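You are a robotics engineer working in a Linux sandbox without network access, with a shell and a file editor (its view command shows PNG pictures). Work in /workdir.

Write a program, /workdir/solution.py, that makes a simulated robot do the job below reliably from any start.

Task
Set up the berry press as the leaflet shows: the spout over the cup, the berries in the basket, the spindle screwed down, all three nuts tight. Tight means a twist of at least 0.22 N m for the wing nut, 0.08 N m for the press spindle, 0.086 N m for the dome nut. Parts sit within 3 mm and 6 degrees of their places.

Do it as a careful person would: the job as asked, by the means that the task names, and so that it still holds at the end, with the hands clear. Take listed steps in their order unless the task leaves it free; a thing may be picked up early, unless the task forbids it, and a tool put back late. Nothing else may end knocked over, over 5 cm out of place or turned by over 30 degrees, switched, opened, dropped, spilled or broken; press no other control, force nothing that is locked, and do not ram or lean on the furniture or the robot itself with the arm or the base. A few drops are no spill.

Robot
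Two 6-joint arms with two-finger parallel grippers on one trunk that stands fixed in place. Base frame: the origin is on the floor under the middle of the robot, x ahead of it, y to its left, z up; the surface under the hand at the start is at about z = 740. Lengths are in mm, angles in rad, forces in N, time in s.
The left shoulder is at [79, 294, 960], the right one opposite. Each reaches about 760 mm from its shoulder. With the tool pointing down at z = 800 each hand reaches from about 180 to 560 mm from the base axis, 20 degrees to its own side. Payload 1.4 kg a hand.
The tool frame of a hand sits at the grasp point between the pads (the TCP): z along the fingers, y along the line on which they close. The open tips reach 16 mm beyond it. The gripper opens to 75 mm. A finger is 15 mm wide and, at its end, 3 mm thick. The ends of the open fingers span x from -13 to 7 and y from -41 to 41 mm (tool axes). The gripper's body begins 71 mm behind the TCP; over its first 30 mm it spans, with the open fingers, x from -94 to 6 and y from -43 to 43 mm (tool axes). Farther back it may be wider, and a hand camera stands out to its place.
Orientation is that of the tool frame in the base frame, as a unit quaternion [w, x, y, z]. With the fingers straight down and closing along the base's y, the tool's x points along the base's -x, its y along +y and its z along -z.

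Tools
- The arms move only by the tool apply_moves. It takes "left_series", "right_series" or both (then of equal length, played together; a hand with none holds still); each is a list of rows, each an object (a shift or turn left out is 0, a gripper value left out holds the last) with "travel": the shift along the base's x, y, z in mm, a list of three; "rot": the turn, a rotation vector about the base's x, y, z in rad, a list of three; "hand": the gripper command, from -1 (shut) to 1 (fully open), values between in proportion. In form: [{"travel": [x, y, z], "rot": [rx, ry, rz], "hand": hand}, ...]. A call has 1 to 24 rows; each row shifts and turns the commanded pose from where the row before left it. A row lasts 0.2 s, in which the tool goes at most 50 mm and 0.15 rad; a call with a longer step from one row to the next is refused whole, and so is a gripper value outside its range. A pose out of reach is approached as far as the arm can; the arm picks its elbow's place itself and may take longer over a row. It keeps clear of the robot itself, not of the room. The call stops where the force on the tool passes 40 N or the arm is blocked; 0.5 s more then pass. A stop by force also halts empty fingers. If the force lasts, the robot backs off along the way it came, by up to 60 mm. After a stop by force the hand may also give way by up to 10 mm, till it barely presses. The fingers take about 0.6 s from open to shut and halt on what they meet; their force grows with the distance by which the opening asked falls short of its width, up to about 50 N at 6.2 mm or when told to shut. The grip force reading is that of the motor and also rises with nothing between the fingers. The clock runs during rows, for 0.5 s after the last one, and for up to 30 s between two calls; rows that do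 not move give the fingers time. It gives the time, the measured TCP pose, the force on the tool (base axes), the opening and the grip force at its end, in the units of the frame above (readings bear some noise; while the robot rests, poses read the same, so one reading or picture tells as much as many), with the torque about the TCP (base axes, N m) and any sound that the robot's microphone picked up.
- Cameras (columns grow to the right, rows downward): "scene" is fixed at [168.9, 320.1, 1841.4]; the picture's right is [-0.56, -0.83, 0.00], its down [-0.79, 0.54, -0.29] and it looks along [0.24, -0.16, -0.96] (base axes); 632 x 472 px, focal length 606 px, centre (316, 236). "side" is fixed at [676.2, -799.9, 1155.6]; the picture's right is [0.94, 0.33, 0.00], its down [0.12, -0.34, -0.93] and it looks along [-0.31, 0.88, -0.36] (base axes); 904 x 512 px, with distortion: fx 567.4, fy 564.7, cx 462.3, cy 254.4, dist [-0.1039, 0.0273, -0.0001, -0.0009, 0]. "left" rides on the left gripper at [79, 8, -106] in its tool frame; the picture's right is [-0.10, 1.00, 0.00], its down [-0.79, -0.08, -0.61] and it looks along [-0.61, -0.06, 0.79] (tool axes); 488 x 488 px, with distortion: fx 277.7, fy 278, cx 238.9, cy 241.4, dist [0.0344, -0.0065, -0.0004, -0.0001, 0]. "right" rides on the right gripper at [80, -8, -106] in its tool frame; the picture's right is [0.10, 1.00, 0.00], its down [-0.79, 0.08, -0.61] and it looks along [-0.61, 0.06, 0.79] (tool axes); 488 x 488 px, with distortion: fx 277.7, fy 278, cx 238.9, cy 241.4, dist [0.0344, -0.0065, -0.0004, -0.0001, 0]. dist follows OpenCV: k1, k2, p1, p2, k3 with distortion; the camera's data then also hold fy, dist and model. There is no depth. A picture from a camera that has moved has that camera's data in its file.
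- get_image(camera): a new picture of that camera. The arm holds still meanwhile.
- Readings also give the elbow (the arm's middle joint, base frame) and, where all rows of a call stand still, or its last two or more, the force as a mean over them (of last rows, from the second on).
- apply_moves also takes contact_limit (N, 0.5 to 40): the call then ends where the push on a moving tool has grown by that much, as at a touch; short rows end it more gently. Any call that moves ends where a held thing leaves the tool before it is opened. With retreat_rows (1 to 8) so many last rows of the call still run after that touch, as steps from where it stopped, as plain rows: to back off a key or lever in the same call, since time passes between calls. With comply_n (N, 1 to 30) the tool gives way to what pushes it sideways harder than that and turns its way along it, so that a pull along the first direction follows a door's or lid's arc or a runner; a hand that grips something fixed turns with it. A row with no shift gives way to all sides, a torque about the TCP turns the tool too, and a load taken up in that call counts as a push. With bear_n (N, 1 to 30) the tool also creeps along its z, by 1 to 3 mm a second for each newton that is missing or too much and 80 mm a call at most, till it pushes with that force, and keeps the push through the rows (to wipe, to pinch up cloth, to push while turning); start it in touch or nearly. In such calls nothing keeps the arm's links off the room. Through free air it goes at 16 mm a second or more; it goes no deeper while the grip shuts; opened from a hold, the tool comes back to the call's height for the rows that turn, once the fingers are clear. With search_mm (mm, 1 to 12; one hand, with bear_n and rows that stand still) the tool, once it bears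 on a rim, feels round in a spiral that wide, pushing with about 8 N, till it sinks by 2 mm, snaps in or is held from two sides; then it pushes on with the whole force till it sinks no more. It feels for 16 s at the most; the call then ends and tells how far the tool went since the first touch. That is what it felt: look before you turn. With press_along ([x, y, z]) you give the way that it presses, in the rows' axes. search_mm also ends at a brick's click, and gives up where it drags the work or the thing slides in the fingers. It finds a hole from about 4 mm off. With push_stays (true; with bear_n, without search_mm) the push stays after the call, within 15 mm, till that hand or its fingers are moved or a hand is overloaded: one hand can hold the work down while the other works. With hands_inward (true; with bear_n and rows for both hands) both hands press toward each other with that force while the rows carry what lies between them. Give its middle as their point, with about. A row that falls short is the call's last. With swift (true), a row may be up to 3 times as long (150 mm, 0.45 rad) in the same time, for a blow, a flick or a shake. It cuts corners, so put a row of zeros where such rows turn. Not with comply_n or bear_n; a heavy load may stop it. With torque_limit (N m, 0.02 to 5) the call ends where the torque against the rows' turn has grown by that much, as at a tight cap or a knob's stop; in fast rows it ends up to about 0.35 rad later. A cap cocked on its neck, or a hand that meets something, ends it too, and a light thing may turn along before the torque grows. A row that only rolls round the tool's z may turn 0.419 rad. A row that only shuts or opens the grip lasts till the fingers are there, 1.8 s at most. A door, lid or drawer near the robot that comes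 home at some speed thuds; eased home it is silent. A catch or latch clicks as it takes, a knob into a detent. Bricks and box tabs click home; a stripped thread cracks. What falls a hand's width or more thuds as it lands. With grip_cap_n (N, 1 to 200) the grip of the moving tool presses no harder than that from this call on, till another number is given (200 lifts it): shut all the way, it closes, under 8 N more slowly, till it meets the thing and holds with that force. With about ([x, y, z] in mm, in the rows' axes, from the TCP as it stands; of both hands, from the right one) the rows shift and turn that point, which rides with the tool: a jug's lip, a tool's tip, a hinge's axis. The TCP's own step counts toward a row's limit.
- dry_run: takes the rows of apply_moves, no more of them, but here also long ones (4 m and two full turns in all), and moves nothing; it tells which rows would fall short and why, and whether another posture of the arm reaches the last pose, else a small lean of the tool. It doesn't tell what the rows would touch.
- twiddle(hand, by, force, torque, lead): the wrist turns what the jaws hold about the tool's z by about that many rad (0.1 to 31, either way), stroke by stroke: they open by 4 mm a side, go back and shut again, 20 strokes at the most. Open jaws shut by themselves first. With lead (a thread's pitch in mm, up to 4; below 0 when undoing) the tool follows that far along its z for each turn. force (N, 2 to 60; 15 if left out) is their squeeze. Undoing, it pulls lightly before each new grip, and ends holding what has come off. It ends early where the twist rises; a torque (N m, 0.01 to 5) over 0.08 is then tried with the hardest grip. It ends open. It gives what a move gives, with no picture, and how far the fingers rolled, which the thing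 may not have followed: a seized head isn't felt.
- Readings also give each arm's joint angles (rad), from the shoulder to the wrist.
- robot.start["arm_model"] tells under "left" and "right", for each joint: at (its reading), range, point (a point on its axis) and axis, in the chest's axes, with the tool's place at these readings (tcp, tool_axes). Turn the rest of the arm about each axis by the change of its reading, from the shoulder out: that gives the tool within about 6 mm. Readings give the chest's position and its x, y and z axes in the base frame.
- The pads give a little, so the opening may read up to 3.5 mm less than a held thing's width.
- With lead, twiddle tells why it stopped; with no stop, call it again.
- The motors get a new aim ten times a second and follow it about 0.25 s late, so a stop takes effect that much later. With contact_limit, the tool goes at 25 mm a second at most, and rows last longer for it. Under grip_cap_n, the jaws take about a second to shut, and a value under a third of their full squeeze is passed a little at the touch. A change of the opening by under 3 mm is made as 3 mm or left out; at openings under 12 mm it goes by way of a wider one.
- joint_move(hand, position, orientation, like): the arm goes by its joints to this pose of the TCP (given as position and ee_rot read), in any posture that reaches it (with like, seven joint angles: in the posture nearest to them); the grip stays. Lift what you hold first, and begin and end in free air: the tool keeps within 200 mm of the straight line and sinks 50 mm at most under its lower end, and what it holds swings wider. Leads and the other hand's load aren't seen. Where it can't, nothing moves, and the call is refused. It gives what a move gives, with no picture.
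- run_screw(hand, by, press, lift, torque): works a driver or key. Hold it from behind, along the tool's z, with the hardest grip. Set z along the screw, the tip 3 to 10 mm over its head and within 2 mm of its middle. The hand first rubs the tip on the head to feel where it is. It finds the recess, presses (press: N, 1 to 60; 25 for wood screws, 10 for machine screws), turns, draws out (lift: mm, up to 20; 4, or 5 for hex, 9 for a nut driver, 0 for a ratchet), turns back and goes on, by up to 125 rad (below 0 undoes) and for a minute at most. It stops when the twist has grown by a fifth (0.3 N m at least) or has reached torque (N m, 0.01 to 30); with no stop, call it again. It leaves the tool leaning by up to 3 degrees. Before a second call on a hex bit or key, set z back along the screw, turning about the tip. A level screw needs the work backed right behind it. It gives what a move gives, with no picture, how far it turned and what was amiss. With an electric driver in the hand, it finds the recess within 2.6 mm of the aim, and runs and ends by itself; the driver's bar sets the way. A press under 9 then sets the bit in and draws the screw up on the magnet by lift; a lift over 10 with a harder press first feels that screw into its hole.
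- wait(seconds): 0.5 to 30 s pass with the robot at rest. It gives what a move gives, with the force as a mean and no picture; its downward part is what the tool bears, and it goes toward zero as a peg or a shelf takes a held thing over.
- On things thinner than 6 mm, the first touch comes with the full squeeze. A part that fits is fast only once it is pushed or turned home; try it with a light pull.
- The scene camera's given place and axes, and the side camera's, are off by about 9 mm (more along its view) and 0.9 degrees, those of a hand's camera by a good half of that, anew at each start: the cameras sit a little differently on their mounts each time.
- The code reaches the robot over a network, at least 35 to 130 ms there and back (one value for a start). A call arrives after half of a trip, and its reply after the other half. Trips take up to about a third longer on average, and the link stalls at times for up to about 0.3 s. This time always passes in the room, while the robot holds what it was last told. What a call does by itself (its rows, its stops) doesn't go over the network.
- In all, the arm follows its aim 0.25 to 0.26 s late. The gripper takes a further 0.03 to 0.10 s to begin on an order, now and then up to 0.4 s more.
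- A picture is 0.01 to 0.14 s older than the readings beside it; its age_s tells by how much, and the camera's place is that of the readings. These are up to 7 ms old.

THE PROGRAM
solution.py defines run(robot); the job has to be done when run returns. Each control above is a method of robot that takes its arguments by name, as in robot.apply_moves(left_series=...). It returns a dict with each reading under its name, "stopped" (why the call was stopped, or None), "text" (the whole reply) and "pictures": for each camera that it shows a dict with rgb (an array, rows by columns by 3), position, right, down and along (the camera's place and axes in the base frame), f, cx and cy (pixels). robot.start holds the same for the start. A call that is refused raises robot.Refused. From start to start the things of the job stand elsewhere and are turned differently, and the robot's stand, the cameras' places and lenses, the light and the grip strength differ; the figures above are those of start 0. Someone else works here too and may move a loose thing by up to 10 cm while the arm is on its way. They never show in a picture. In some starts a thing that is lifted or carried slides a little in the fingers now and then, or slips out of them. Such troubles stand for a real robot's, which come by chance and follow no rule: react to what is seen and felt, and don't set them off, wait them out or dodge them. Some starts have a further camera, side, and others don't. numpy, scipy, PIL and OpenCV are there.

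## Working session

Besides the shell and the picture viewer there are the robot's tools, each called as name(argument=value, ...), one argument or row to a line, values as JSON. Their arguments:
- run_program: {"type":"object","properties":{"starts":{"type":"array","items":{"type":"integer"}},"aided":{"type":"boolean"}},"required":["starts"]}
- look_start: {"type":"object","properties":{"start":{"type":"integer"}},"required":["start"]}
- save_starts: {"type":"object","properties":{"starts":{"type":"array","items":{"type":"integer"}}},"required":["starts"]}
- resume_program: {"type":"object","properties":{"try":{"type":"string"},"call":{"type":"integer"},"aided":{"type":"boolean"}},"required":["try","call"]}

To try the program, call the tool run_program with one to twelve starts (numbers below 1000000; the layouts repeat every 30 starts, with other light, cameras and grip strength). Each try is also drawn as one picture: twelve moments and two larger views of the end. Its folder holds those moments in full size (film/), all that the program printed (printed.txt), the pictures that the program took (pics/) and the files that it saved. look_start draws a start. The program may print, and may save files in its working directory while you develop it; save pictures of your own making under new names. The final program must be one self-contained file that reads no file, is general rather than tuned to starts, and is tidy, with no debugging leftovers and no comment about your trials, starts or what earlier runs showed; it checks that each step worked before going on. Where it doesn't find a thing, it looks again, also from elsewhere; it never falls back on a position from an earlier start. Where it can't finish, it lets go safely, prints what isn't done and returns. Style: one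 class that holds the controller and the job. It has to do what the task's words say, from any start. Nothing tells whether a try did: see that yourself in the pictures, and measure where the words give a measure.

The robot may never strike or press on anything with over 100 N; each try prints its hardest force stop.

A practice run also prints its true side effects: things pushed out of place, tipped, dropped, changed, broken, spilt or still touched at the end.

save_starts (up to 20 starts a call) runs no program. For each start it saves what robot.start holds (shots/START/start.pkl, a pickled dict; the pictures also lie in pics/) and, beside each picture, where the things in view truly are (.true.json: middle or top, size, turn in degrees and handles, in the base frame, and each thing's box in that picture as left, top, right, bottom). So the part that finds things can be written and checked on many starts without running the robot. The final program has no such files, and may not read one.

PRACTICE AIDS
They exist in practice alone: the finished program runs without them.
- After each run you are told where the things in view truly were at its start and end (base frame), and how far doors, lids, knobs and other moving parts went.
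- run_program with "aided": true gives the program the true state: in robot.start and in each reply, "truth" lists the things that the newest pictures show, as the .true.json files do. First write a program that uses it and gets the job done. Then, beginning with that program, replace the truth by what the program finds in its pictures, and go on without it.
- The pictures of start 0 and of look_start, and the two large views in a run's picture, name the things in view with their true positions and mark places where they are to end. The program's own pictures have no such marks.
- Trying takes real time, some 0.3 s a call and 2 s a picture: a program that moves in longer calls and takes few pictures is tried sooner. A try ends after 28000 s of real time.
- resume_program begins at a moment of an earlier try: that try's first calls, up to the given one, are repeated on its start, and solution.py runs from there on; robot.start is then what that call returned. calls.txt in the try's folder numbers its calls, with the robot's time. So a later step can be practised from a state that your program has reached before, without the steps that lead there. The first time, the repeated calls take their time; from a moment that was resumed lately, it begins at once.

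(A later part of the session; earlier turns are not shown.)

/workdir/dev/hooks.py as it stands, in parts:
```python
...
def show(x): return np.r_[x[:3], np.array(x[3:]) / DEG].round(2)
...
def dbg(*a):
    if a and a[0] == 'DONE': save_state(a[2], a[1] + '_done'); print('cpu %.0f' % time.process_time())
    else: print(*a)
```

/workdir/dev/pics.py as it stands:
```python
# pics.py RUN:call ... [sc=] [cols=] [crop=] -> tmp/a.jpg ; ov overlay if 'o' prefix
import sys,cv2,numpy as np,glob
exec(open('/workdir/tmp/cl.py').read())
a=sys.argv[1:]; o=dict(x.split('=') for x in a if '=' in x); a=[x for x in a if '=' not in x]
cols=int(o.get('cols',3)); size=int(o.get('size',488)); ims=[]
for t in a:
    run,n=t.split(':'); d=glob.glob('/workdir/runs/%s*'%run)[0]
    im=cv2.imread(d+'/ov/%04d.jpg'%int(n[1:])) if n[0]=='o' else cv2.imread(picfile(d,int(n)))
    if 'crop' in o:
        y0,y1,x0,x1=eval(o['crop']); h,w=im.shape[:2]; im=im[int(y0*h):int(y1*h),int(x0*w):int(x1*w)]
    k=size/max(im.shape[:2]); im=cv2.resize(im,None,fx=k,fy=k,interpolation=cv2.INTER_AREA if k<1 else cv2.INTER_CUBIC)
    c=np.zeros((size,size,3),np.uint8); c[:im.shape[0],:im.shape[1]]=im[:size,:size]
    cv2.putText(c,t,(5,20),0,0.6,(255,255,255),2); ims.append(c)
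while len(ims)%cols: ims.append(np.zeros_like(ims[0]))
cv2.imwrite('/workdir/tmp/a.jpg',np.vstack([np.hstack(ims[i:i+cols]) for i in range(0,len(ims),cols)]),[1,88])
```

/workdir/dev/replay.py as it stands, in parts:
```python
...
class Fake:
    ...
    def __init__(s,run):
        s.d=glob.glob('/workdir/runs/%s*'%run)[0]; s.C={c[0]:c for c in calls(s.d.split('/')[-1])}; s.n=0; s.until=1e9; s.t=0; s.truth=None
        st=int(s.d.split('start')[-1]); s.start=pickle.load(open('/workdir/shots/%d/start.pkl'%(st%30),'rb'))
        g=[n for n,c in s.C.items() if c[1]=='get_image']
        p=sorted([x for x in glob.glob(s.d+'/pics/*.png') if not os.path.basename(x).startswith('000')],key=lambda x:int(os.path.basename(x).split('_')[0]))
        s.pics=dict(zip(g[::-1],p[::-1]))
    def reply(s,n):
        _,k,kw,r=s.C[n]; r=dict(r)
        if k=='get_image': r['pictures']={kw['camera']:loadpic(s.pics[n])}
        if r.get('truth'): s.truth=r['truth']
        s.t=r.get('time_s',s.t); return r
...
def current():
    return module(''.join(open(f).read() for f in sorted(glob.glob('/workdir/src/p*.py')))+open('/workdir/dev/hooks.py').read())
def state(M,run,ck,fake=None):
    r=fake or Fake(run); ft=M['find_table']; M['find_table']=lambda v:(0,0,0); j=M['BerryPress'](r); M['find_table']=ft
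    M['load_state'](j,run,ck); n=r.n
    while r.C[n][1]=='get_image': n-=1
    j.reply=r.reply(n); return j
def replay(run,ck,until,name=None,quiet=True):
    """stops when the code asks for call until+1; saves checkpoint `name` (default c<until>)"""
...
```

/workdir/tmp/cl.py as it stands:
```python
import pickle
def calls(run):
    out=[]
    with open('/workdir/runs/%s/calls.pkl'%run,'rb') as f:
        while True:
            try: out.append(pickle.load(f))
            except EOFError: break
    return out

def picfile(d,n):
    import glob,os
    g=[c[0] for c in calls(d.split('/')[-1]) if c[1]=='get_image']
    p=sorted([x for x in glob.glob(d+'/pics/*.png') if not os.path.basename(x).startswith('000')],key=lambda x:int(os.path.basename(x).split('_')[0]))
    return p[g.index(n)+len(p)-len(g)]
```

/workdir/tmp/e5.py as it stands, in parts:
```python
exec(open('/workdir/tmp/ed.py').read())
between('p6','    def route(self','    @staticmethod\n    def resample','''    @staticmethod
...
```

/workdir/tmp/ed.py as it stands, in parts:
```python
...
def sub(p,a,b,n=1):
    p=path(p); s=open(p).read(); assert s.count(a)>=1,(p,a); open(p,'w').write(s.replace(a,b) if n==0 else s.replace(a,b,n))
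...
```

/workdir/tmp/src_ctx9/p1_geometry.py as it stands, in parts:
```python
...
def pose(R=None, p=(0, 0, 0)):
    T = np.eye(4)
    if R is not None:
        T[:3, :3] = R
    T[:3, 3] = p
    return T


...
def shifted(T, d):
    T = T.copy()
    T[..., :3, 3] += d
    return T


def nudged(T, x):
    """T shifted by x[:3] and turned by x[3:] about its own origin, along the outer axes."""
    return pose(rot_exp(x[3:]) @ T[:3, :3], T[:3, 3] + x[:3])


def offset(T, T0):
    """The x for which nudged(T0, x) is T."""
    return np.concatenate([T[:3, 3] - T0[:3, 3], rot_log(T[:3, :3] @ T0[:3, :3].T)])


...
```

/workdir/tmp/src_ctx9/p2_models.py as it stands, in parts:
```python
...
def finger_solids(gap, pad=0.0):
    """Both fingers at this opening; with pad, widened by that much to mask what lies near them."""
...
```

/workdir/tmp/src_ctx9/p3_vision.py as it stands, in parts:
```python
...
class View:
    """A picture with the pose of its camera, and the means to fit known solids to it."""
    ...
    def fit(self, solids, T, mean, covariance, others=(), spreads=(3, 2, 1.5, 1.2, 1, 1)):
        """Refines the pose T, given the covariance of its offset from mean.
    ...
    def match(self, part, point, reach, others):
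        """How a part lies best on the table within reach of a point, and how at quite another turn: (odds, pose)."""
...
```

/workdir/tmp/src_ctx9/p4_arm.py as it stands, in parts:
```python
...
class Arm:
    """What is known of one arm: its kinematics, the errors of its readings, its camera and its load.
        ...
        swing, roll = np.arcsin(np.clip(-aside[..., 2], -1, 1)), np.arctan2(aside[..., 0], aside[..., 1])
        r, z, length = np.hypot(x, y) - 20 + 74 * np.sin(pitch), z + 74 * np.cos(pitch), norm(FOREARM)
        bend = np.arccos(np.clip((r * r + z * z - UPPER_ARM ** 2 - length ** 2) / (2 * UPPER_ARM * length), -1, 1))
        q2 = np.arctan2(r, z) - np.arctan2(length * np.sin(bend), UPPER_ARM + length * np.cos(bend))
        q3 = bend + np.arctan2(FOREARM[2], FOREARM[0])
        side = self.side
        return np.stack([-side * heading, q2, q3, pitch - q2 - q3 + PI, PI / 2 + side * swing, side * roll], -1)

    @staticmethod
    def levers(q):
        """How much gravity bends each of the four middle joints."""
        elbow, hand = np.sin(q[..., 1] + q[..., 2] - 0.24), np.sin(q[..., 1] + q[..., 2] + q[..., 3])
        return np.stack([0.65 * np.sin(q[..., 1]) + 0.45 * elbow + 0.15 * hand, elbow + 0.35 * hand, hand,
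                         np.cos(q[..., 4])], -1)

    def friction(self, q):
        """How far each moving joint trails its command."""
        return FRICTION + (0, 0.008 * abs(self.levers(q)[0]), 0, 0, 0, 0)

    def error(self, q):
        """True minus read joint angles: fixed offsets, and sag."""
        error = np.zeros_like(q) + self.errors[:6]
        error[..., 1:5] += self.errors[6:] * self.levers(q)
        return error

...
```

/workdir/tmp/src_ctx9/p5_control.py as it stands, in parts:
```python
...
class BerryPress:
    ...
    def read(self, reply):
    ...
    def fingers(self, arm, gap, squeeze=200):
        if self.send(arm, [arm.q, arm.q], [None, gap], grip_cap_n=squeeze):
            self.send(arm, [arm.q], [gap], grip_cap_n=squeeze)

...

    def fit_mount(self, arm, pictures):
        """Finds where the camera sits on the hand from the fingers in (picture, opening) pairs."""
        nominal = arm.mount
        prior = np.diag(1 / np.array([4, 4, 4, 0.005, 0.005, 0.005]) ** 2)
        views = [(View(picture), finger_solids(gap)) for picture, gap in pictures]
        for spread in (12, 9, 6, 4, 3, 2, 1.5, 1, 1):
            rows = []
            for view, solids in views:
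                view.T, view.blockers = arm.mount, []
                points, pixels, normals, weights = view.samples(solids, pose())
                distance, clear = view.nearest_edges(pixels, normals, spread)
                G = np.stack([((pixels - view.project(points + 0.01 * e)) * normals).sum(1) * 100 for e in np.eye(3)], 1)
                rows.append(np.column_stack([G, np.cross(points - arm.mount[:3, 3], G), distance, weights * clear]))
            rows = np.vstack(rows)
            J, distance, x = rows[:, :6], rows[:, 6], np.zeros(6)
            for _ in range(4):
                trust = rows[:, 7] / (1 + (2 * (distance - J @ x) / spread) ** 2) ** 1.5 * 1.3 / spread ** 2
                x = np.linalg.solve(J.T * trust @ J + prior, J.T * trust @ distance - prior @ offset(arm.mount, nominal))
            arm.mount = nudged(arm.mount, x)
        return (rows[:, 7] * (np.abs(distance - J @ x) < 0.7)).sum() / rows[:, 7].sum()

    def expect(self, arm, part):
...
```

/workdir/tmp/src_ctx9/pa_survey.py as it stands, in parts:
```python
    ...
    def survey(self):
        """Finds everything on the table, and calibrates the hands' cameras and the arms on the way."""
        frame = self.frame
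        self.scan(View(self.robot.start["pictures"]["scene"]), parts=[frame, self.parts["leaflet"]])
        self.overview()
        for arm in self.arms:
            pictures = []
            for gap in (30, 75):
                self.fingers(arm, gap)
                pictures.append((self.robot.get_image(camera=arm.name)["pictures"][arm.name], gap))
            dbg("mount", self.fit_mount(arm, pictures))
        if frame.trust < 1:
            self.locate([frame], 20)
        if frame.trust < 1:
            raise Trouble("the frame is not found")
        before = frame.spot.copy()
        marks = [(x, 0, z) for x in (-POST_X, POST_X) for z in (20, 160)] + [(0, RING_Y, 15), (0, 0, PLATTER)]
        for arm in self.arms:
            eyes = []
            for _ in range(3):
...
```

```bash
cd /workdir && python3 dev/pics.py 047_start76:o723 047_start76:o731 047_start76:o736 047_start76:o741 047_start76:736 047_start76:741 size=520 "crop=(0.05,0.6,0.22,0.77)"; grep -h "spindle share" runs/047_start{73,78,79,80}/out.txt | grep ERR | cut -c1-140 | awk 'NR%6==1' | head -30
```

```text
   see 0490 spindle share 0.66 chi 0.0 [ 1.91  1.97 -0.09 -0.16 -1.39  0.  ] ERR [-0.63  3.22  2.08] tilt 1
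   see 0498 spindle share 0.67 chi 0.0 [ 1.26  1.24 -0.09 -0.65 -0.69  0.  ] ERR [3.44 1.07 0.8 ] tilt 2
   see 0519 spindle share 0.62 chi 0.0 [ 0.67  1.56  0.01 -0.   -0.04  0.  ] ERR [2.48 0.23 0.85] tilt 0
   see 0544 spindle share 0.59 chi 0.0 [ 0.53  1.25  0.18 -0.08  0.01 -0.  ] ERR [ 2.61 -0.75 -0.07] tilt 0
   see 0569 spindle share 0.61 chi 0.0 [ 0.11  0.52  0.44 -0.06  0.28 -0.  ] ERR [ 2.15 -0.88  0.3 ] tilt 0
   see 0639 spindle share 0.47 chi 0.0 [-0.47  0.41  0.18 -0.92 -1.19  0.  ] ERR [1.37 1.74 0.32] tilt 0
   see 0588 spindle share 0.72 chi 0.0 [-1.3   0.68  0.58 -0.29 -1.1   0.  ] ERR [ 2.47 -1.01  0.52] tilt 1
   see 0592 spindle share 0.59 chi 0.0 [ 0.31  0.36 -1.45 -0.74  1.32 -0.  ] ERR [ 1.32 -1.2  -1.19] tilt 0
   see 0465 spindle share 0.69 chi 0.0 [ 0.21  0.12  0.28  1.17 -0.47 -0.  ] ERR [0.91 3.54 2.69] tilt 3
   see 0478 spindle share 0.69 chi 0.0 [-0.49 -0.09 -0.36  1.61  0.21 -0.  ] ERR [1.61 4.66 3.52] tilt 3
   see 0493 spindle share 0.68 chi 0.0 [-0.67 -0.01 -0.2   1.26  0.51  0.  ] ERR [1.86 5.02 3.6 ] tilt 4
   see 0508 spindle share 0.66 chi 0.0 [-0.94 -0.06 -0.17  2.03  0.63 -0.  ] ERR [1.75 5.2  3.58] tilt 5
   see 0523 spindle share 0.66 chi 0.0 [-1.09 -0.14  0.02  1.81  0.82  0.  ] ERR [1.79 5.32 3.56] tilt 6
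   see 0549 spindle share 0.62 chi 0.0 [ 0.32 -1.16 -0.06 -1.03 -0.8   0.  ] ERR [1.98 1.63 2.52] tilt 2
   see 0559 spindle share 0.56 chi 0.0 [ 0.24  0.11  0.09 -0.42 -0.46  0.  ] ERR [4.11 4.09 3.67] tilt 2
   see 0574 spindle share 0.60 chi 0.0 [ 0.32  0.33  0.37 -0.01 -0.53 -0.  ] ERR [3.76 4.4  3.64] tilt 2
   see 0589 spindle share 0.61 chi 0.0 [ 0.72  0.59 -0.03  1.19 -1.4   0.  ] ERR [1.62 0.67 1.69] tilt 4
   see 0604 spindle share 0.63 chi 0.0 [ 0.34  0.34  0.04  0.85 -0.88  0.  ] ERR [1.1  0.79 1.91] tilt 4
   see 0623 spindle share 0.48 chi 0.0 [-0.22  0.06 -0.17  1.7   0.15  0.01] ERR [ 1.61  1.31 -0.39] tilt 86
   see 0646 spindle share 0.53 chi 0.0 [ 0.1   0.77  0.35  0.27 -0.19 -0.  ] ERR [-0.59 -1.5  -2.39] tilt 2
```

View /workdir/tmp/a.jpg

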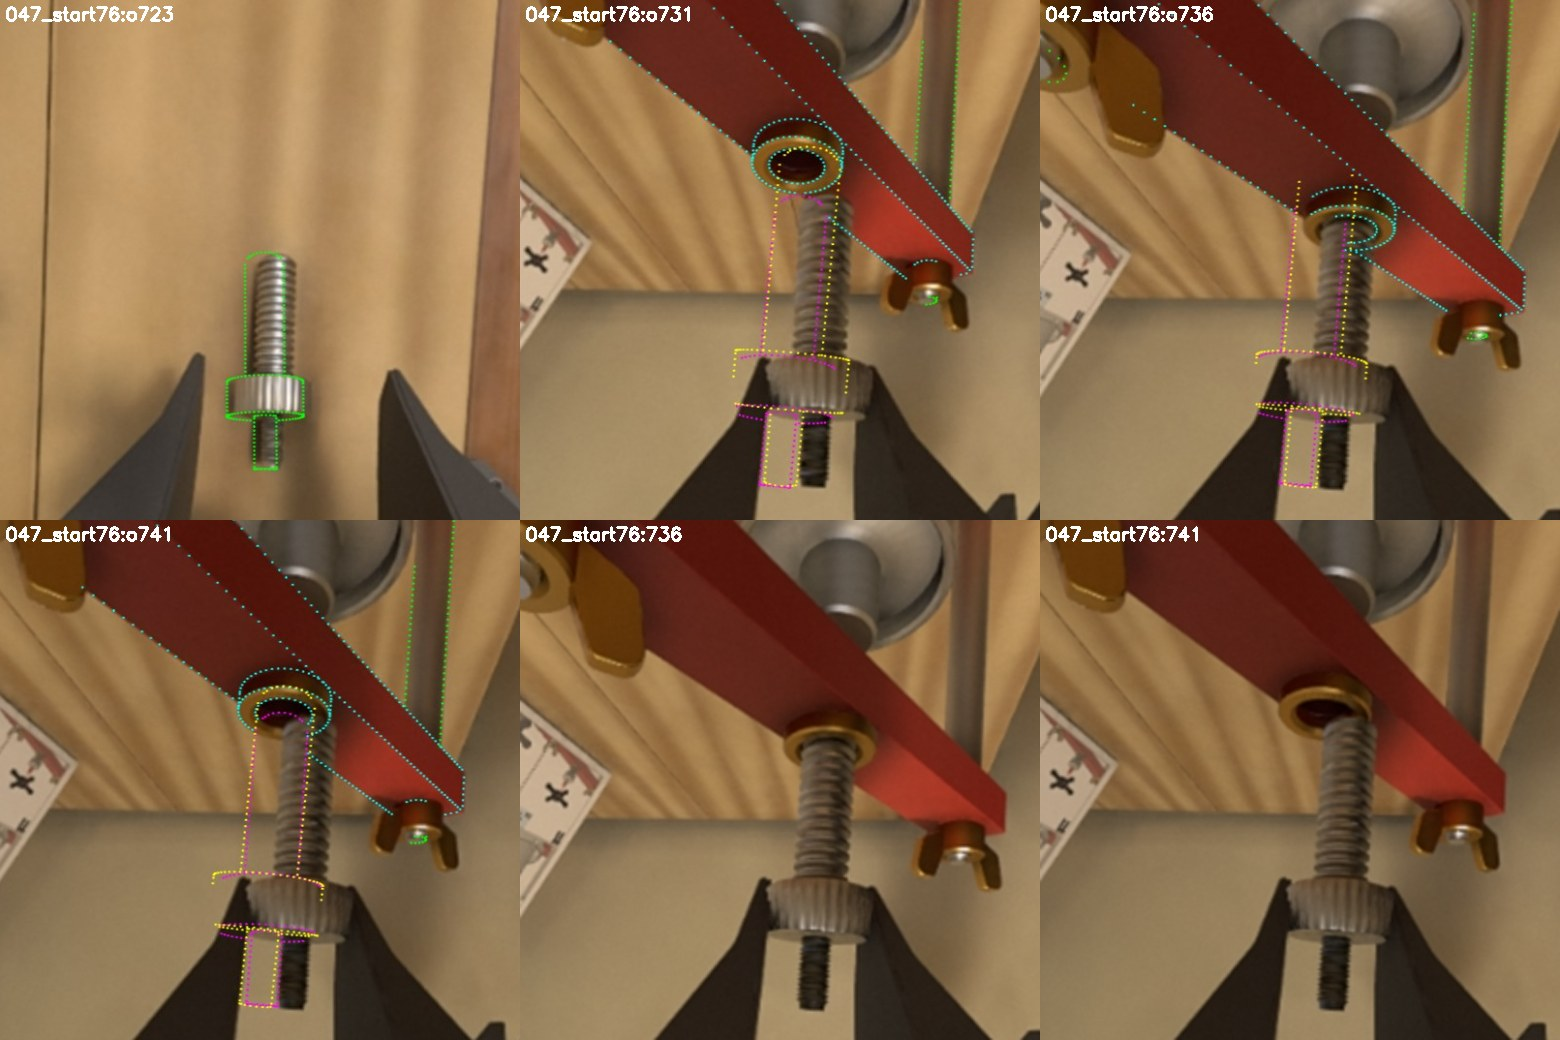

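```bash
cd /workdir && cat > tmp/t41.py <<'E'
exec(open('/workdir/dev/replay.py').read())
M=current(); globals().update({k:v for k,v in M.items() if k[0]!='_'})
for d in sorted(glob.glob('runs/04[567]_*')):
    sh=[float(l.split()[1]) for l in open(d+'/out.txt') if l.startswith('mount ')]
    try: j=state(M,d[5:],'survey')
    except Exception as e: print(d,sh); continue
    print(d[5:],np.round(sh,2),*[show(offset(a.mount,Arm(a.name,0).mount)) for a in j.arms])
E
python3 tmp/t41.py
```

```text
runs/045_start60 [0.8031308842549659, 0.8218005170070799]
runs/045_start61 [0.9457774011874455, 0.9488667891171745]
runs/045_start62 [0.9768897358983659, 0.9637511261688932]
runs/045_start63 [0.9564281155027813, 0.9515186616686255]
runs/045_start64 [0.9628088823131837, 0.967308082139269]
runs/045_start65 [0.9504706557963185, 0.9642250429126509]
runs/045_start66 [0.9683906161287724, 0.9379802633401719]
runs/045_start67 [0.9706723004378971, 0.9404331184888544]
runs/045_start68 [0.9764028501802707, 0.8744841851317761]
runs/045_start69 [0.907713773144411, 0.9534221292373506]
runs/045_start70 [0.9486847002806696, 0.9642370839015426]
runs/045_start71 [0.9626165985452416, 0.934702670505871]
046_start30 [0.97 0.96] [-2.14  7.26 -4.67 -0.05 -0.26 -0.14] [-0.97  1.84 -1.65 -0.25  0.14 -0.09]
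046_start33 [0.88 0.95] [ 1.2   1.27 -6.55 -0.32  0.02  0.11] [-0.08 -5.05  3.66 -0.67  0.2   0.2 ]
046_start42 [0.96 0.94] [ 4.59  4.78 -7.49 -0.07  0.21 -0.57] [ 4.43 -0.38 -9.23 -0.21 -0.17 -0.36]
046_start65 [0.95 0.97] [-1.52  1.96 -7.4   0.17  0.21  0.06] [ 0.87 -3.34  4.22 -0.09  0.56 -0.3 ]
047_start72 [0.97 0.94] [ 7.09  0.97 -2.32  0.02  0.37 -0.35] [-6.06  0.4   0.82 -0.28  0.24  0.22]
047_start73 [0.96 0.95] [-7.61 -2.59  5.   -0.24 -0.01 -0.26] [ 2.71 -2.63  0.36 -0.51 -0.02  0.12]
047_start74 [0.97 0.92] [-1.07 -2.41 -3.74  0.11 -0.04  0.16] [ 2.29 -0.77  5.47  0.42  0.02 -0.32]
047_start75 [0.97 0.97] [  8.49   3.   -10.53  -0.32  -0.2   -0.18] [ 2.84  1.84 -7.53  0.17 -0.05 -0.21]
047_start76 [0.97 0.4 ] [ 2.69 -3.26 -0.88  0.06  0.03 -0.04] [-3.95 -1.99 -6.18  0.16 -0.12 -0.23]
047_start77 [0.97 0.96] [-2.58 -3.77 -2.66  0.1   0.03  0.03] [ 7.67  0.34 -8.06 -0.72  0.11  0.23]
047_start78 [0.86 0.9 ] [ 1.06 -7.3   0.66  0.21 -0.08 -0.09] [-3.33  4.13 -1.9  -0.12 -0.18 -0.05]
047_start79 [0.8  0.96] [-3.64 -0.09 -0.11 -0.15 -0.07  0.2 ] [-2.86  1.61  3.97 -0.37 -0.36 -0.63]
047_start80 [0.88 0.94] [-2.65 -0.3   2.53  0.35 -0.47 -0.44] [ 3.09 -0.87 -5.24 -0.25  0.51 -0.65]
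047_start81 [0.8  0.96] [ 0.41 -4.31  0.78 -0.13 -0.36  0.01] [-3.97 -2.37  1.54 -0.21  0.51  0.42]
047_start82 [0.96 0.96] [-1.36  0.9   8.92 -0.23  0.42 -0.36] [-1.01  1.41  3.62 -0.18 -0.03  0.17]
047_start83 [0.79 0.95] [ 0.84 -0.09 -1.99  0.07  0.1  -0.14] [ 6.09 -0.5  -3.22  0.1   0.07 -0.28]
```

```bash
cd /workdir && cat tmp/ed.py && python3 - <<'E'
exec(open('tmp/ed.py').read())
sub('p5','''    def fit_mount(self, arm, pictures):
        """Finds where the camera sits on the hand from the fingers in (picture, opening) pairs."""
        nominal = arm.mount
        prior = np.diag(1 / np.array([4, 4, 4, 0.005, 0.005, 0.005]) ** 2)
        views = [(View(picture), finger_solids(gap)) for picture, gap in pictures]
        for spread in (12, 9, 6, 4, 3, 2, 1.5, 1, 1):
            rows = []
            for view, solids in views:
                view.T, view.blockers = arm.mount, []
''','''    @staticmethod
    def fit_mount(views, nominal, mount):
        """Refines a camera's pose on its hand from (view, fingers) pairs. Returns the share of edges found, and the pose."""
        prior = np.diag(1 / np.array([4, 4, 4, 0.005, 0.005, 0.005]) ** 2)
        for spread in (12, 9, 6, 4, 3, 2, 1.5, 1, 1):
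            rows = []
            for view, solids in views:
                view.T, view.blockers = mount, []
''')
sub('p5','np.cross(points - arm.mount[:3, 3], G), distance','np.cross(points - mount[:3, 3], G), distance')
sub('p5','''prior @ offset(arm.mount, nominal))
            arm.mount = nudged(arm.mount, x)
        return (rows[:, 7] * (np.abs(distance - J @ x) < 0.7)).sum() / rows[:, 7].sum()
''','''prior @ offset(mount, nominal))
            mount = nudged(mount, x)
        return (rows[:, 7] * (np.abs(distance - J @ x) < 0.7)).sum() / rows[:, 7].sum(), mount

    def find_mount(self, arm):
        """Finds where the camera sits on the hand from pictures of the fingers at two openings."""
        views, best = [], (0, arm.mount)
        for gap in (30, 75):
            self.fingers(arm, gap)
            views.append((View(self.robot.get_image(camera=arm.name)["pictures"][arm.name]), finger_solids(gap)))
        for shift in sorted(product((0, -7, 7), repeat=3), key=norm):
            if best[0] < 0.9:
                best = max(best, self.fit_mount(views, arm.mount, shifted(arm.mount, shift)), key=lambda fit: fit[0])
        dbg("mount", best[0])
        arm.mount = best[1]
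''')
sub('pa','''            pictures = []
            for gap in (30, 75):
                self.fingers(arm, gap)
                pictures.append((self.robot.get_image(camera=arm.name)["pictures"][arm.name], gap))
            dbg("mount", self.fit_mount(arm, pictures))
''','''            self.find_mount(arm)
''')
E
cat > tmp/t42.py <<'E'
exec(open('/workdir/dev/replay.py').read())
M=current(); globals().update({k:v for k,v in M.items() if k[0]!='_'})
import time
for st in (76,78,79,80,81,83):
    r=Fake('047_start%d'%st)
    for name in ('left','right'):
        ns=[n for n,c in r.C.items() if c[1]=='get_image' and c[2]['camera']==name][:2]
        views=[(View(r.reply(n)['pictures'][name]),finger_solids(g)) for n,g in zip(ns,(30,75))]
        nom=Arm(name,0).mount; t=time.time()
        fits=[BerryPress.fit_mount(views,nom,shifted(nom,s)) for s in sorted(product((0,-7,7),repeat=3),key=norm)[:7]]
        print(st,name,np.round([f[0] for f in fits],2),show(offset(fits[0][1],nom)),show(offset(max(fits,key=lambda f:f[0])[1],nom)),'%.1f'%(time.time()-t))
E
python3 tmp/t42.py
```

```text
import re,glob,os
os.chdir('/workdir')
def path(p): return p if '/' in p else glob.glob('/workdir/src/%s*.py'%p)[0]
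def sub(p,a,b,n=1):
    p=path(p); s=open(p).read(); assert s.count(a)>=1,(p,a); open(p,'w').write(s.replace(a,b) if n==0 else s.replace(a,b,n))
def between(p,a,b,new):
    p=path(p); s=open(p).read(); assert a in s,(p,a); i=s.index(a); assert not b or b in s[i:],(p,b); k=s.index(b,i) if b else len(s); open(p,'w').write(s[:i]+new+s[k:])
76 left [0.97 0.97 0.97 0.97 0.53 0.97 0.97] [ 2.69 -3.26 -0.88  0.06  0.03 -0.04] [ 2.69 -3.26 -0.88  0.07  0.03 -0.04] 0.6
76 right [0.4  0.37 0.45 0.95 0.34 0.38 0.51] [-3.95 -1.99 -6.18  0.16 -0.12 -0.23] [ 0.71 -9.5   1.87  0.04 -0.49  0.28] 0.6
78 left [0.86 0.85 0.86 0.85 0.47 0.6  0.85] [ 1.06 -7.3   0.66  0.21 -0.08 -0.09] [ 1.06 -7.3   0.66  0.21 -0.08 -0.09] 0.6
78 right [0.9  0.91 0.9  0.57 0.91 0.9  0.91] [-3.33  4.13 -1.9  -0.12 -0.18 -0.05] [-3.33  4.11 -1.9  -0.13 -0.18 -0.06] 0.5
79 left [0.8  0.8  0.8  0.8  0.8  0.8  0.77] [-3.64 -0.09 -0.11 -0.15 -0.07  0.2 ] [-3.64 -0.09 -0.11 -0.15 -0.07  0.21] 0.6
79 right [0.96 0.96 0.96 0.47 0.96 0.96 0.96] [-2.86  1.61  3.97 -0.37 -0.36 -0.63] [-2.86  1.61  3.97 -0.37 -0.36 -0.63] 0.6
80 left [0.88 0.88 0.87 0.88 0.89 0.88 0.88] [-2.65 -0.3   2.53  0.35 -0.47 -0.44] [-2.64 -0.32  2.52  0.35 -0.47 -0.45] 0.6
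80 right [0.94 0.94 0.94 0.94 0.94 0.94 0.94] [ 3.09 -0.87 -5.24 -0.25  0.51 -0.65] [ 3.09 -0.87 -5.23 -0.25  0.5  -0.65] 0.6
81 left [0.8  0.81 0.8  0.81 0.4  0.81 0.8 ] [ 0.41 -4.31  0.78 -0.13 -0.36  0.01] [ 0.41 -4.31  0.77 -0.13 -0.36  0.01] 0.6
81 right [0.96 0.96 0.96 0.96 0.46 0.96 0.95] [-3.97 -2.37  1.54 -0.21  0.51  0.42] [-3.98 -2.38  1.54 -0.22  0.51  0.42] 0.6
83 left [0.79 0.78 0.79 0.79 0.79 0.79 0.79] [ 0.84 -0.09 -1.99  0.07  0.1  -0.14] [ 0.84 -0.09 -1.99  0.07  0.1  -0.14] 0.5
83 right [0.95 0.94 0.94 0.52 0.95 0.69 0.95] [ 6.09 -0.5  -3.22  0.1   0.07 -0.28] [ 6.08 -0.51 -3.22  0.1   0.08 -0.28] 0.6
```

```bash
cd /workdir && sed -n 464,512p runs/047_start80/out.txt | cut -c1-150 | grep -v "yoke share"; echo; grep -n "" runs/047_start73/out.txt | sed -n 521,575p | cut -c1-150 | grep -v "yoke share\|frame share"
```

```text
   see 0446 spindle share 0.47 chi 0.0 [ 0.17 -0.48 -0.23 -0.05 -0.45 -0.  ] ERR [-4.14 -5.04  4.07] tilt 83
   put [ 2.17 -3.31  2.87 -0.92 -0.78 -0.08] [-0.8  1.   4.2]
PLAN spindle right last lean -12 70 [ 0.89  0.72  1.4  -0.16  1.13 -0.13] 872.0
   pinpoint [(0.0, array([ 6.69, 14.93,  0.07])), (-3.3, array([18.  , 19.19, -2.96]))]
   see 0454 spindle share 0.41 chi 0.0 [-1.93  0.49 -0.07 -0.01  0.04 -0.04] 
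   pinpoint [(-0.3, array([-0.12, -0.59,  0.  ])), (-2.1, array([20.19, -7.76, -2.99]))]
   see 0456 spindle share 0.41 chi 0.0 [-0.3   0.23 -0.23 -0.02 -0.   -0.1 ] 
   touch [-0.05 -0.02  0.94]
   at grasp [ 0.53  0.22  0.    0.19 -0.12 -0.25]
   gap 24.8 [ 1.5  -1.4   0.89  0.11  0.15 -0.48] [-1.4 -0.3  0.6]
   hunt 0.59 0.53
   see 0462 frame share 0.59 chi 9.0 [-5.87  0.29 -0.22  0.03  0.39  0.59] 
   hunt 0.59 0.64
   see 0463 frame share 0.59 chi 4.4 [-3.53  0.58  0.25  0.06  0.2   0.43] 
   see 0463 spindle share 0.42 chi 0.0 [ 0.24 -1.98  0.89 -0.49 -0.63  0.  ] ERR [-1.09 -2.41  1.02] tilt 3
   see 0463 spindle share 0.66 chi 0.0 [ 0.99  0.26  0.26  0.46 -1.51  0.  ] ERR [0.61 5.03 3.99] tilt 3
   SLID [ 2.51  6.07  3.86  0.46 -1.51  0.  ]
   line up [-4.68 -6.52 -2.01 -0.23  1.3   0.73]
   hunt 0.59 0.68
   see 0465 frame share 0.59 chi 0.5 [ 0.63  0.14  0.73  0.13  0.03 -0.05] 
   see 0465 spindle share 0.69 chi 0.0 [ 0.02 -0.06  0.02  0.09 -0.04 -0.  ] ERR [0.86 3.41 2.78] tilt 3
   see 0465 spindle share 0.69 chi 0.0 [ 0.21  0.12  0.28  1.17 -0.47 -0.  ] ERR [0.91 3.54 2.69] tilt 3
   line up [ 0.42 -3.19  8.09  0.14 -0.49 -0.37]
   hunt 0.56 0.66
   see 0467 frame share 0.56 chi 0.6 [ 0.28  0.42  0.63  0.16  0.08 -0.06] 
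   see 0467 spindle share 0.67 chi 0.0 [ 0.11 -0.08  0.02  0.08 -0.1   0.  ] ERR [1.12 3.43 3.06] tilt 3
   see 0467 spindle share 0.67 chi 0.0 [ 0.31 -0.09  0.28  0.93 -0.53  0.  ] ERR [1.19 3.51 2.98] tilt 3
   line up [ 1.2   0.19  7.74  0.76 -0.44 -0.11]
   work in 0 0 [ 1.81  1.48 34.37] [-0.8   2.82 34.23  0.71 -0.35  0.4 ] entry 32.2 [1.6 0.7 2.8]
   see 0473 frame share 0.66 chi 3.8 [-2.23  0.39  0.46 -0.1  -0.03  0.35] 
   see 0473 spindle share 0.64 chi 0.0 [-0.47 -0.65  0.3  -0.67  0.69  0.  ] ERR [0.41 4.71 2.38] tilt 4
   see 0473 spindle share 0.69 chi 0.0 [-0.62 -0.24 -0.39  1.74  0.24 -0.  ] ERR [0.25 4.85 2.21] tilt 4
   seen [ 2.35  1.64 34.67  0.21  0.55 -0.01]
   pull 61.284449135868726
   work in 0 0 [-0.17  1.86 32.51] [-2.59  3.5  32.49  0.56 -0.24  0.64] entry 32.2 [4.1 3.6 2.1]
   hunt 0.59 0.75
   RECAL [-1.18  1.81 -0.65  0.41  0.24 -0.46]
   see 0478 frame share 0.75 chi 0.2 [-3.3   2.42 -0.47  0.43  0.3  -0.19] 
   see 0478 spindle share 0.65 chi 0.0 [-0.54 -0.63  0.36 -0.63  0.77  0.  ] ERR [1.63 4.29 3.73] tilt 3
   see 0478 spindle share 0.69 chi 0.0 [-0.49 -0.09 -0.36  1.61  0.21 -0.  ] ERR [1.61 4.66 3.52] tilt 3
   seen [-3.14  3.4  36.    0.08 -0.5   1.17]
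   work in 0 0 [ 0.88  0.67 31.97] [-0.81  1.33 31.75  0.57 -0.26  0.16] entry 32.2 [3.2 3.5 2.3]
   see 0483 frame share 0.74 chi 0.1 [-0.35 -0.12 -0.21  0.07  0.01 -0.15] 

521:cpu 125
522:PLAN spindle right last lean -12 70 [ 0.94  1.    0.89  0.01  1.26 -0.08] 928.2
523:   pinpoint [(0.2, array([-2.63,  2.66, -0.08])), (-2.8, array([  7.57, -14.59,  -3.08]))]
524:   see 0482 spindle share 0.33 chi 0.1 [-0.14  0.46 -0.4  -0.01  0.02 -0.15] 
525:   touch [-0.07 -0.01  1.06]
526:   at grasp [ 0.32 -0.29  0.   -0.    0.06 -0.28]
527:   gap 24.6 [-1.15 -0.35  1.28  0.09  0.42 -0.41] [-1.1  0.   0.1]
528:   hunt 0.59 0.68
530:   hunt 0.60 0.69
533:   see 0490 spindle share 0.66 chi 0.0 [ 1.91  1.97 -0.09 -0.16 -1.39  0.  ] ERR [-0.63  3.22  2.08] tilt 1
534:   see 0490 spindle share 0.67 chi 0.0 [ 0.61 -1.81 -0.16 -2.21 -0.68 -0.  ] ERR [-0.53  3.64  2.2 ] tilt 1
535:   line up [ 3.79 -1.59 -1.17  0.23  1.03 -0.09]
536:   hunt 0.59 0.60
539:   see 0492 spindle share 0.68 chi 0.0 [ 1.88  1.95 -0.1  -0.19 -1.36 -0.  ] ERR [-0.09  3.04  1.91] tilt 0
540:   see 0492 spindle share 0.68 chi 0.0 [ 0.62 -1.84 -0.18 -2.27 -0.69 -0.  ] ERR [0.02 3.45 2.03] tilt 0
541:   line up [ 4.11 -2.53 -1.99 -0.27 -0.11 -0.73]
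542:   hunt 0.59 0.70
543:   RECAL [-2.15 -0.31  1.37 -1.19 -0.33 -2.18]
546:   see 0494 spindle share 0.69 chi 0.0 [ 1.86  1.97 -0.1  -0.22 -1.35 -0.  ] ERR [ 3.43 -1.32  1.04] tilt 1
547:   see 0494 spindle share 0.69 chi 0.0 [ 0.91 -0.99 -0.01  0.07 -1.46  0.  ] ERR [ 3.51 -1.04  1.11] tilt 1
548:   line up [-3.11  5.33 -0.06 -1.15 -0.56 -2.26]
549:   work in 0 0 [ 1.53  0.63 32.7 ] [ 0.74  1.24 33.    0.71 -0.43  0.28] entry 32.2 [6.7 7.4 3.2]
552:   see 0498 spindle share 0.67 chi 0.0 [ 1.26  1.24 -0.09 -0.65 -0.69  0.  ] ERR [3.44 1.07 0.8 ] tilt 2
553:   see 0498 spindle share 0.67 chi 0.0 [ 0.44  0.24  0.34  0.1  -0.81 -0.  ] ERR [4.53 5.24 2.42] tilt 2
554:   seen [ 4.68 -0.13 33.07  0.26 -0.14  0.11]
555:   work in 0 0 [ 0.95  2.24 27.99] [ 0.5   1.63 24.6  -0.36 -0.34 -0.58] entry 32.2 [5.4 5.5 1.8]
558:   see 0503 spindle share 0.64 chi 0.0 [ 0.88  2.26 -0.17  0.37 -0.16 -0.  ] ERR [2.62 0.04 0.98] tilt 0
559:   see 0503 spindle share 0.68 chi 0.0 [ 0.04  0.42  0.28  1.14 -0.36 -0.  ] ERR [2.9  1.08 1.41] tilt 0
560:   seen [ 0.48  0.42 25.25  0.44  0.09 -0.79]
561:   pull 5.685652533635334
562:   work in 0 0 [ 3.23 -0.59 25.46] [ 0.74  0.25 24.39 -0.2   0.14 -0.05] entry 32.2 [2.4 3.9 2.6]
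565:   see 0510 spindle share 0.62 chi 0.0 [ 0.74  2.04 -0.24  0.05 -0.01 -0.  ] ERR [2.82 0.02 0.39] tilt 0
566:   see 0510 spindle share 0.68 chi 0.0 [-0.26  0.09  0.28 -0.76  0.5   0.  ] ERR [3.15 1.45 1.08] tilt 0
567:   seen [ 0.51  0.36 24.72 -0.24  0.33  0.12]
568:   pull 5.904167810955869
569:   work in 2 0 [ 2.31 -0.07 25.39] [ 0.33  0.58 25.21 -0.31  0.36 -0.07] entry 32.2 [5.5 5.5 1.9]
570:   sink 0.3896455139849877 [3.8 4.8 2.2]
573:   see 0519 spindle share 0.62 chi 0.0 [ 0.67  1.56  0.01 -0.   -0.04  0.  ] ERR [2.48 0.23 0.85] tilt 0
574:   see 0519 spindle share 0.70 chi 0.0 [-0.45 -0.5  -0.09  1.21 -0.31 -0.  ] ERR [3.2  3.04 1.94] tilt 0
575:   seen [ 0.33  0.1  25.15  0.04  0.06 -0.27]
```

```bash
cd /workdir && grep -h "   pull" runs/04[67]_*/out.txt | awk '{printf "%.1f\n",$2}' | sort -n | tr '\n' ' '; python3 dev/pics.py 047_start80:o478 047_start80:478 size=800 cols=2 "crop=(0.05,0.65,0.2,0.8)"; python3 - <<'E'
exec(open('/workdir/tmp/cl.py').read())
C=calls('047_start80')
for n in (454,463,478,508,523):
    print(n,[t for t in C[n-1][3]['truth'] if 'spindle'==t['name'][-7:] or 'yoke' in t['name']])
E
```

```text
0.6 0.8 1.1 1.1 1.1 1.1 1.1 1.3 1.3 1.3 1.5 1.8 1.8 1.8 1.8 2.0 2.3 2.6 2.6 3.0 3.3 3.7 3.9 4.1 4.2 4.2 4.8 5.5 5.6 5.6 5.7 5.7 5.7 5.7 5.9 5.9 5.9 6.2 10.7 16.7 17.8 17.9 23.5 24.3 24.5 24.5 24.7 27.2 28.7 29.2 29.4 29.6 29.9 30.2 31.6 31.7 32.9 33.9 34.2 34.3 34.4 35.0 36.4 37.6 38.6 39.2 40.5 40.7 44.3 44.9 47.1 48.7 49.1 51.6 60.1 61.2 61.3 62.6 62.9 63.2 66.6 68.2 454 [{'name': 'press yoke', 'centre': [405.0, 234.0, 902.0], 'size': [188.0, 24.0, 21.0], 'yaw': -59.0, 'tilt': 0, 'foot_top_z': [892.0, 913.0]}, {'name': 'press spindle', 'centre': [358.0, -49.0, 751.0], 'size': [26.0, 26.0, 74.0], 'yaw': 69.0, 'tilt': 82, 'foot_top_z': [731.0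, 772.0]}]
463 [{'name': 'press yoke', 'centre': [405.0, 234.0, 902.0], 'size': [188.0, 24.0, 21.0], 'yaw': -59.0, 'tilt': 0, 'foot_top_z': [892.0, 913.0]}, {'name': 'press spindle', 'centre': [410.0, 235.0, 959.0], 'size': [26.0, 26.0, 74.0], 'yaw': -179.0, 'tilt': 3, 'foot_top_z': [922.0, 997.0]}]
478 [{'name': 'press yoke', 'centre': [405.0, 234.0, 902.0], 'size': [188.0, 24.0, 21.0], 'yaw': -59.0, 'tilt': 0, 'foot_top_z': [892.0, 913.0]}, {'name': 'press spindle', 'centre': [400.0, 231.0, 950.0], 'size': [26.0, 26.0, 74.0], 'yaw': -178.0, 'tilt': 3, 'foot_top_z': [912.0, 988.0]}]
508 [{'name': 'press yoke', 'centre': [405.0, 234.0, 902.0], 'size': [188.0, 24.0, 21.0], 'yaw': -59.0, 'tilt': 0, 'foot_top_z': [892.0, 913.0]}, {'name': 'press spindle', 'centre': [402.0, 230.0, 950.0], 'size': [26.0, 26.0, 74.0], 'yaw': -179.0, 'tilt': 5, 'foot_top_z': [912.0, 988.0]}]
523 [{'name': 'press yoke', 'centre': [405.0, 234.0, 902.0], 'size': [188.0, 24.0, 21.0], 'yaw': -59.0, 'tilt': 0, 'foot_top_z': [892.0, 913.0]}, {'name': 'press spindle', 'centre': [405.0, 231.0, 950.0], 'size': [26.0, 26.0, 74.0], 'yaw': -179.0, 'tilt': 6, 'foot_top_z': [911.0, 988.0]}]
```

View /workdir/tmp/a.jpg

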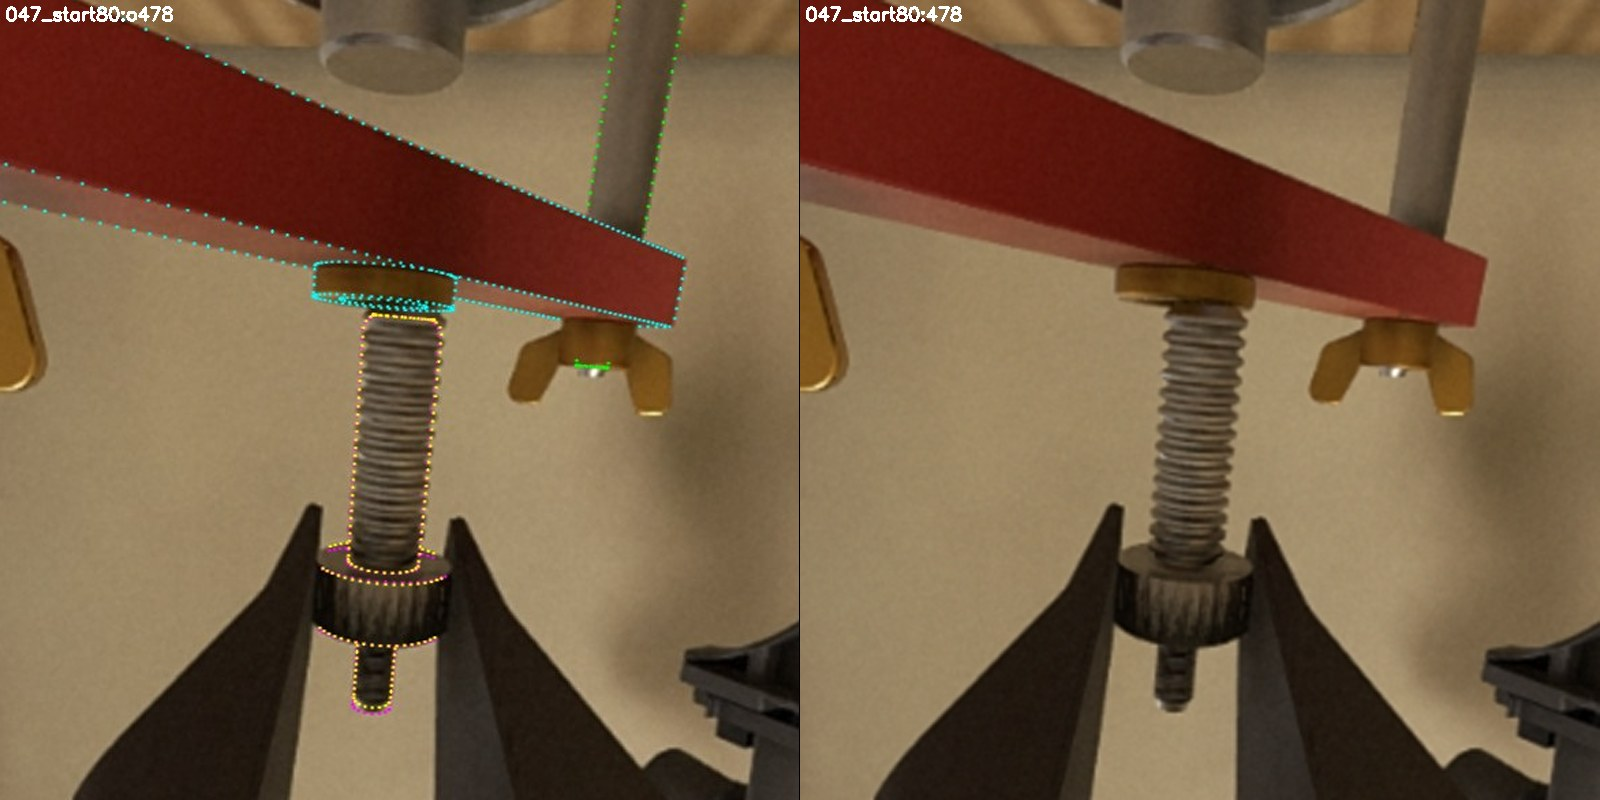

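```bash
cd /workdir && cat > dev/pecks.py <<'E'
import sys,glob,re
for run in sorted(sum([glob.glob('/workdir/runs/%s*'%a) for a in sys.argv[1:]],[])):
    out=[]; cur=None
    for l in open(run+'/out.txt'):
        m=re.match(r'PLAN (\w+(?: \d)?) (\w+) last lean (-?\d+) (-?\d+)',l)
        if m: cur=[m.group(1)[:4]+m.group(1)[4:].replace(' ','')*('wing' in l),m.group(4),0]; out.append(cur)
        if l.startswith('   work in'): cur[2]+=1
    print(run[-11:],' '.join('%s(%s)%d'%tuple(c) for c in out if c[2]>1), '| ones',sum(c[2]==1 for c in out))
E
python3 dev/pecks.py 046 047
```

```text
046_start30 pan(25)4 berr(15)12 berr(15)7 berr(15)2 plat(15)10 | ones 8
046_start33 yoke(25)4 | ones 11
046_start42 pan(35)12 pan(35)12 | ones 1
046_start65  | ones 3
047_start72 cup(15)2 | ones 4
047_start73 yoke(-12)5 spin(70)12 | ones 10
047_start74  | ones 5
047_start75  | ones 5
047_start76 plat(25)12 yoke(35)12 wing1(25)12 spin(46)12 spin(57)12 spin(46)12 | ones 9
047_start77 bask(15)3 | ones 5
047_start78 yoke(35)12 yoke(15)3 hand(25)12 | ones 11
047_start79 bask(15)2 yoke(42)10 | ones 10
047_start80 pan(25)2 spin(70)12 spin(70)12 spin(-30)2 hand(52)12 | ones 10
047_start81 pan(35)4 bask(15)2 yoke(15)2 | ones 6
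047_start82 disc(35)3 | ones 4
047_start83  | ones 6
```

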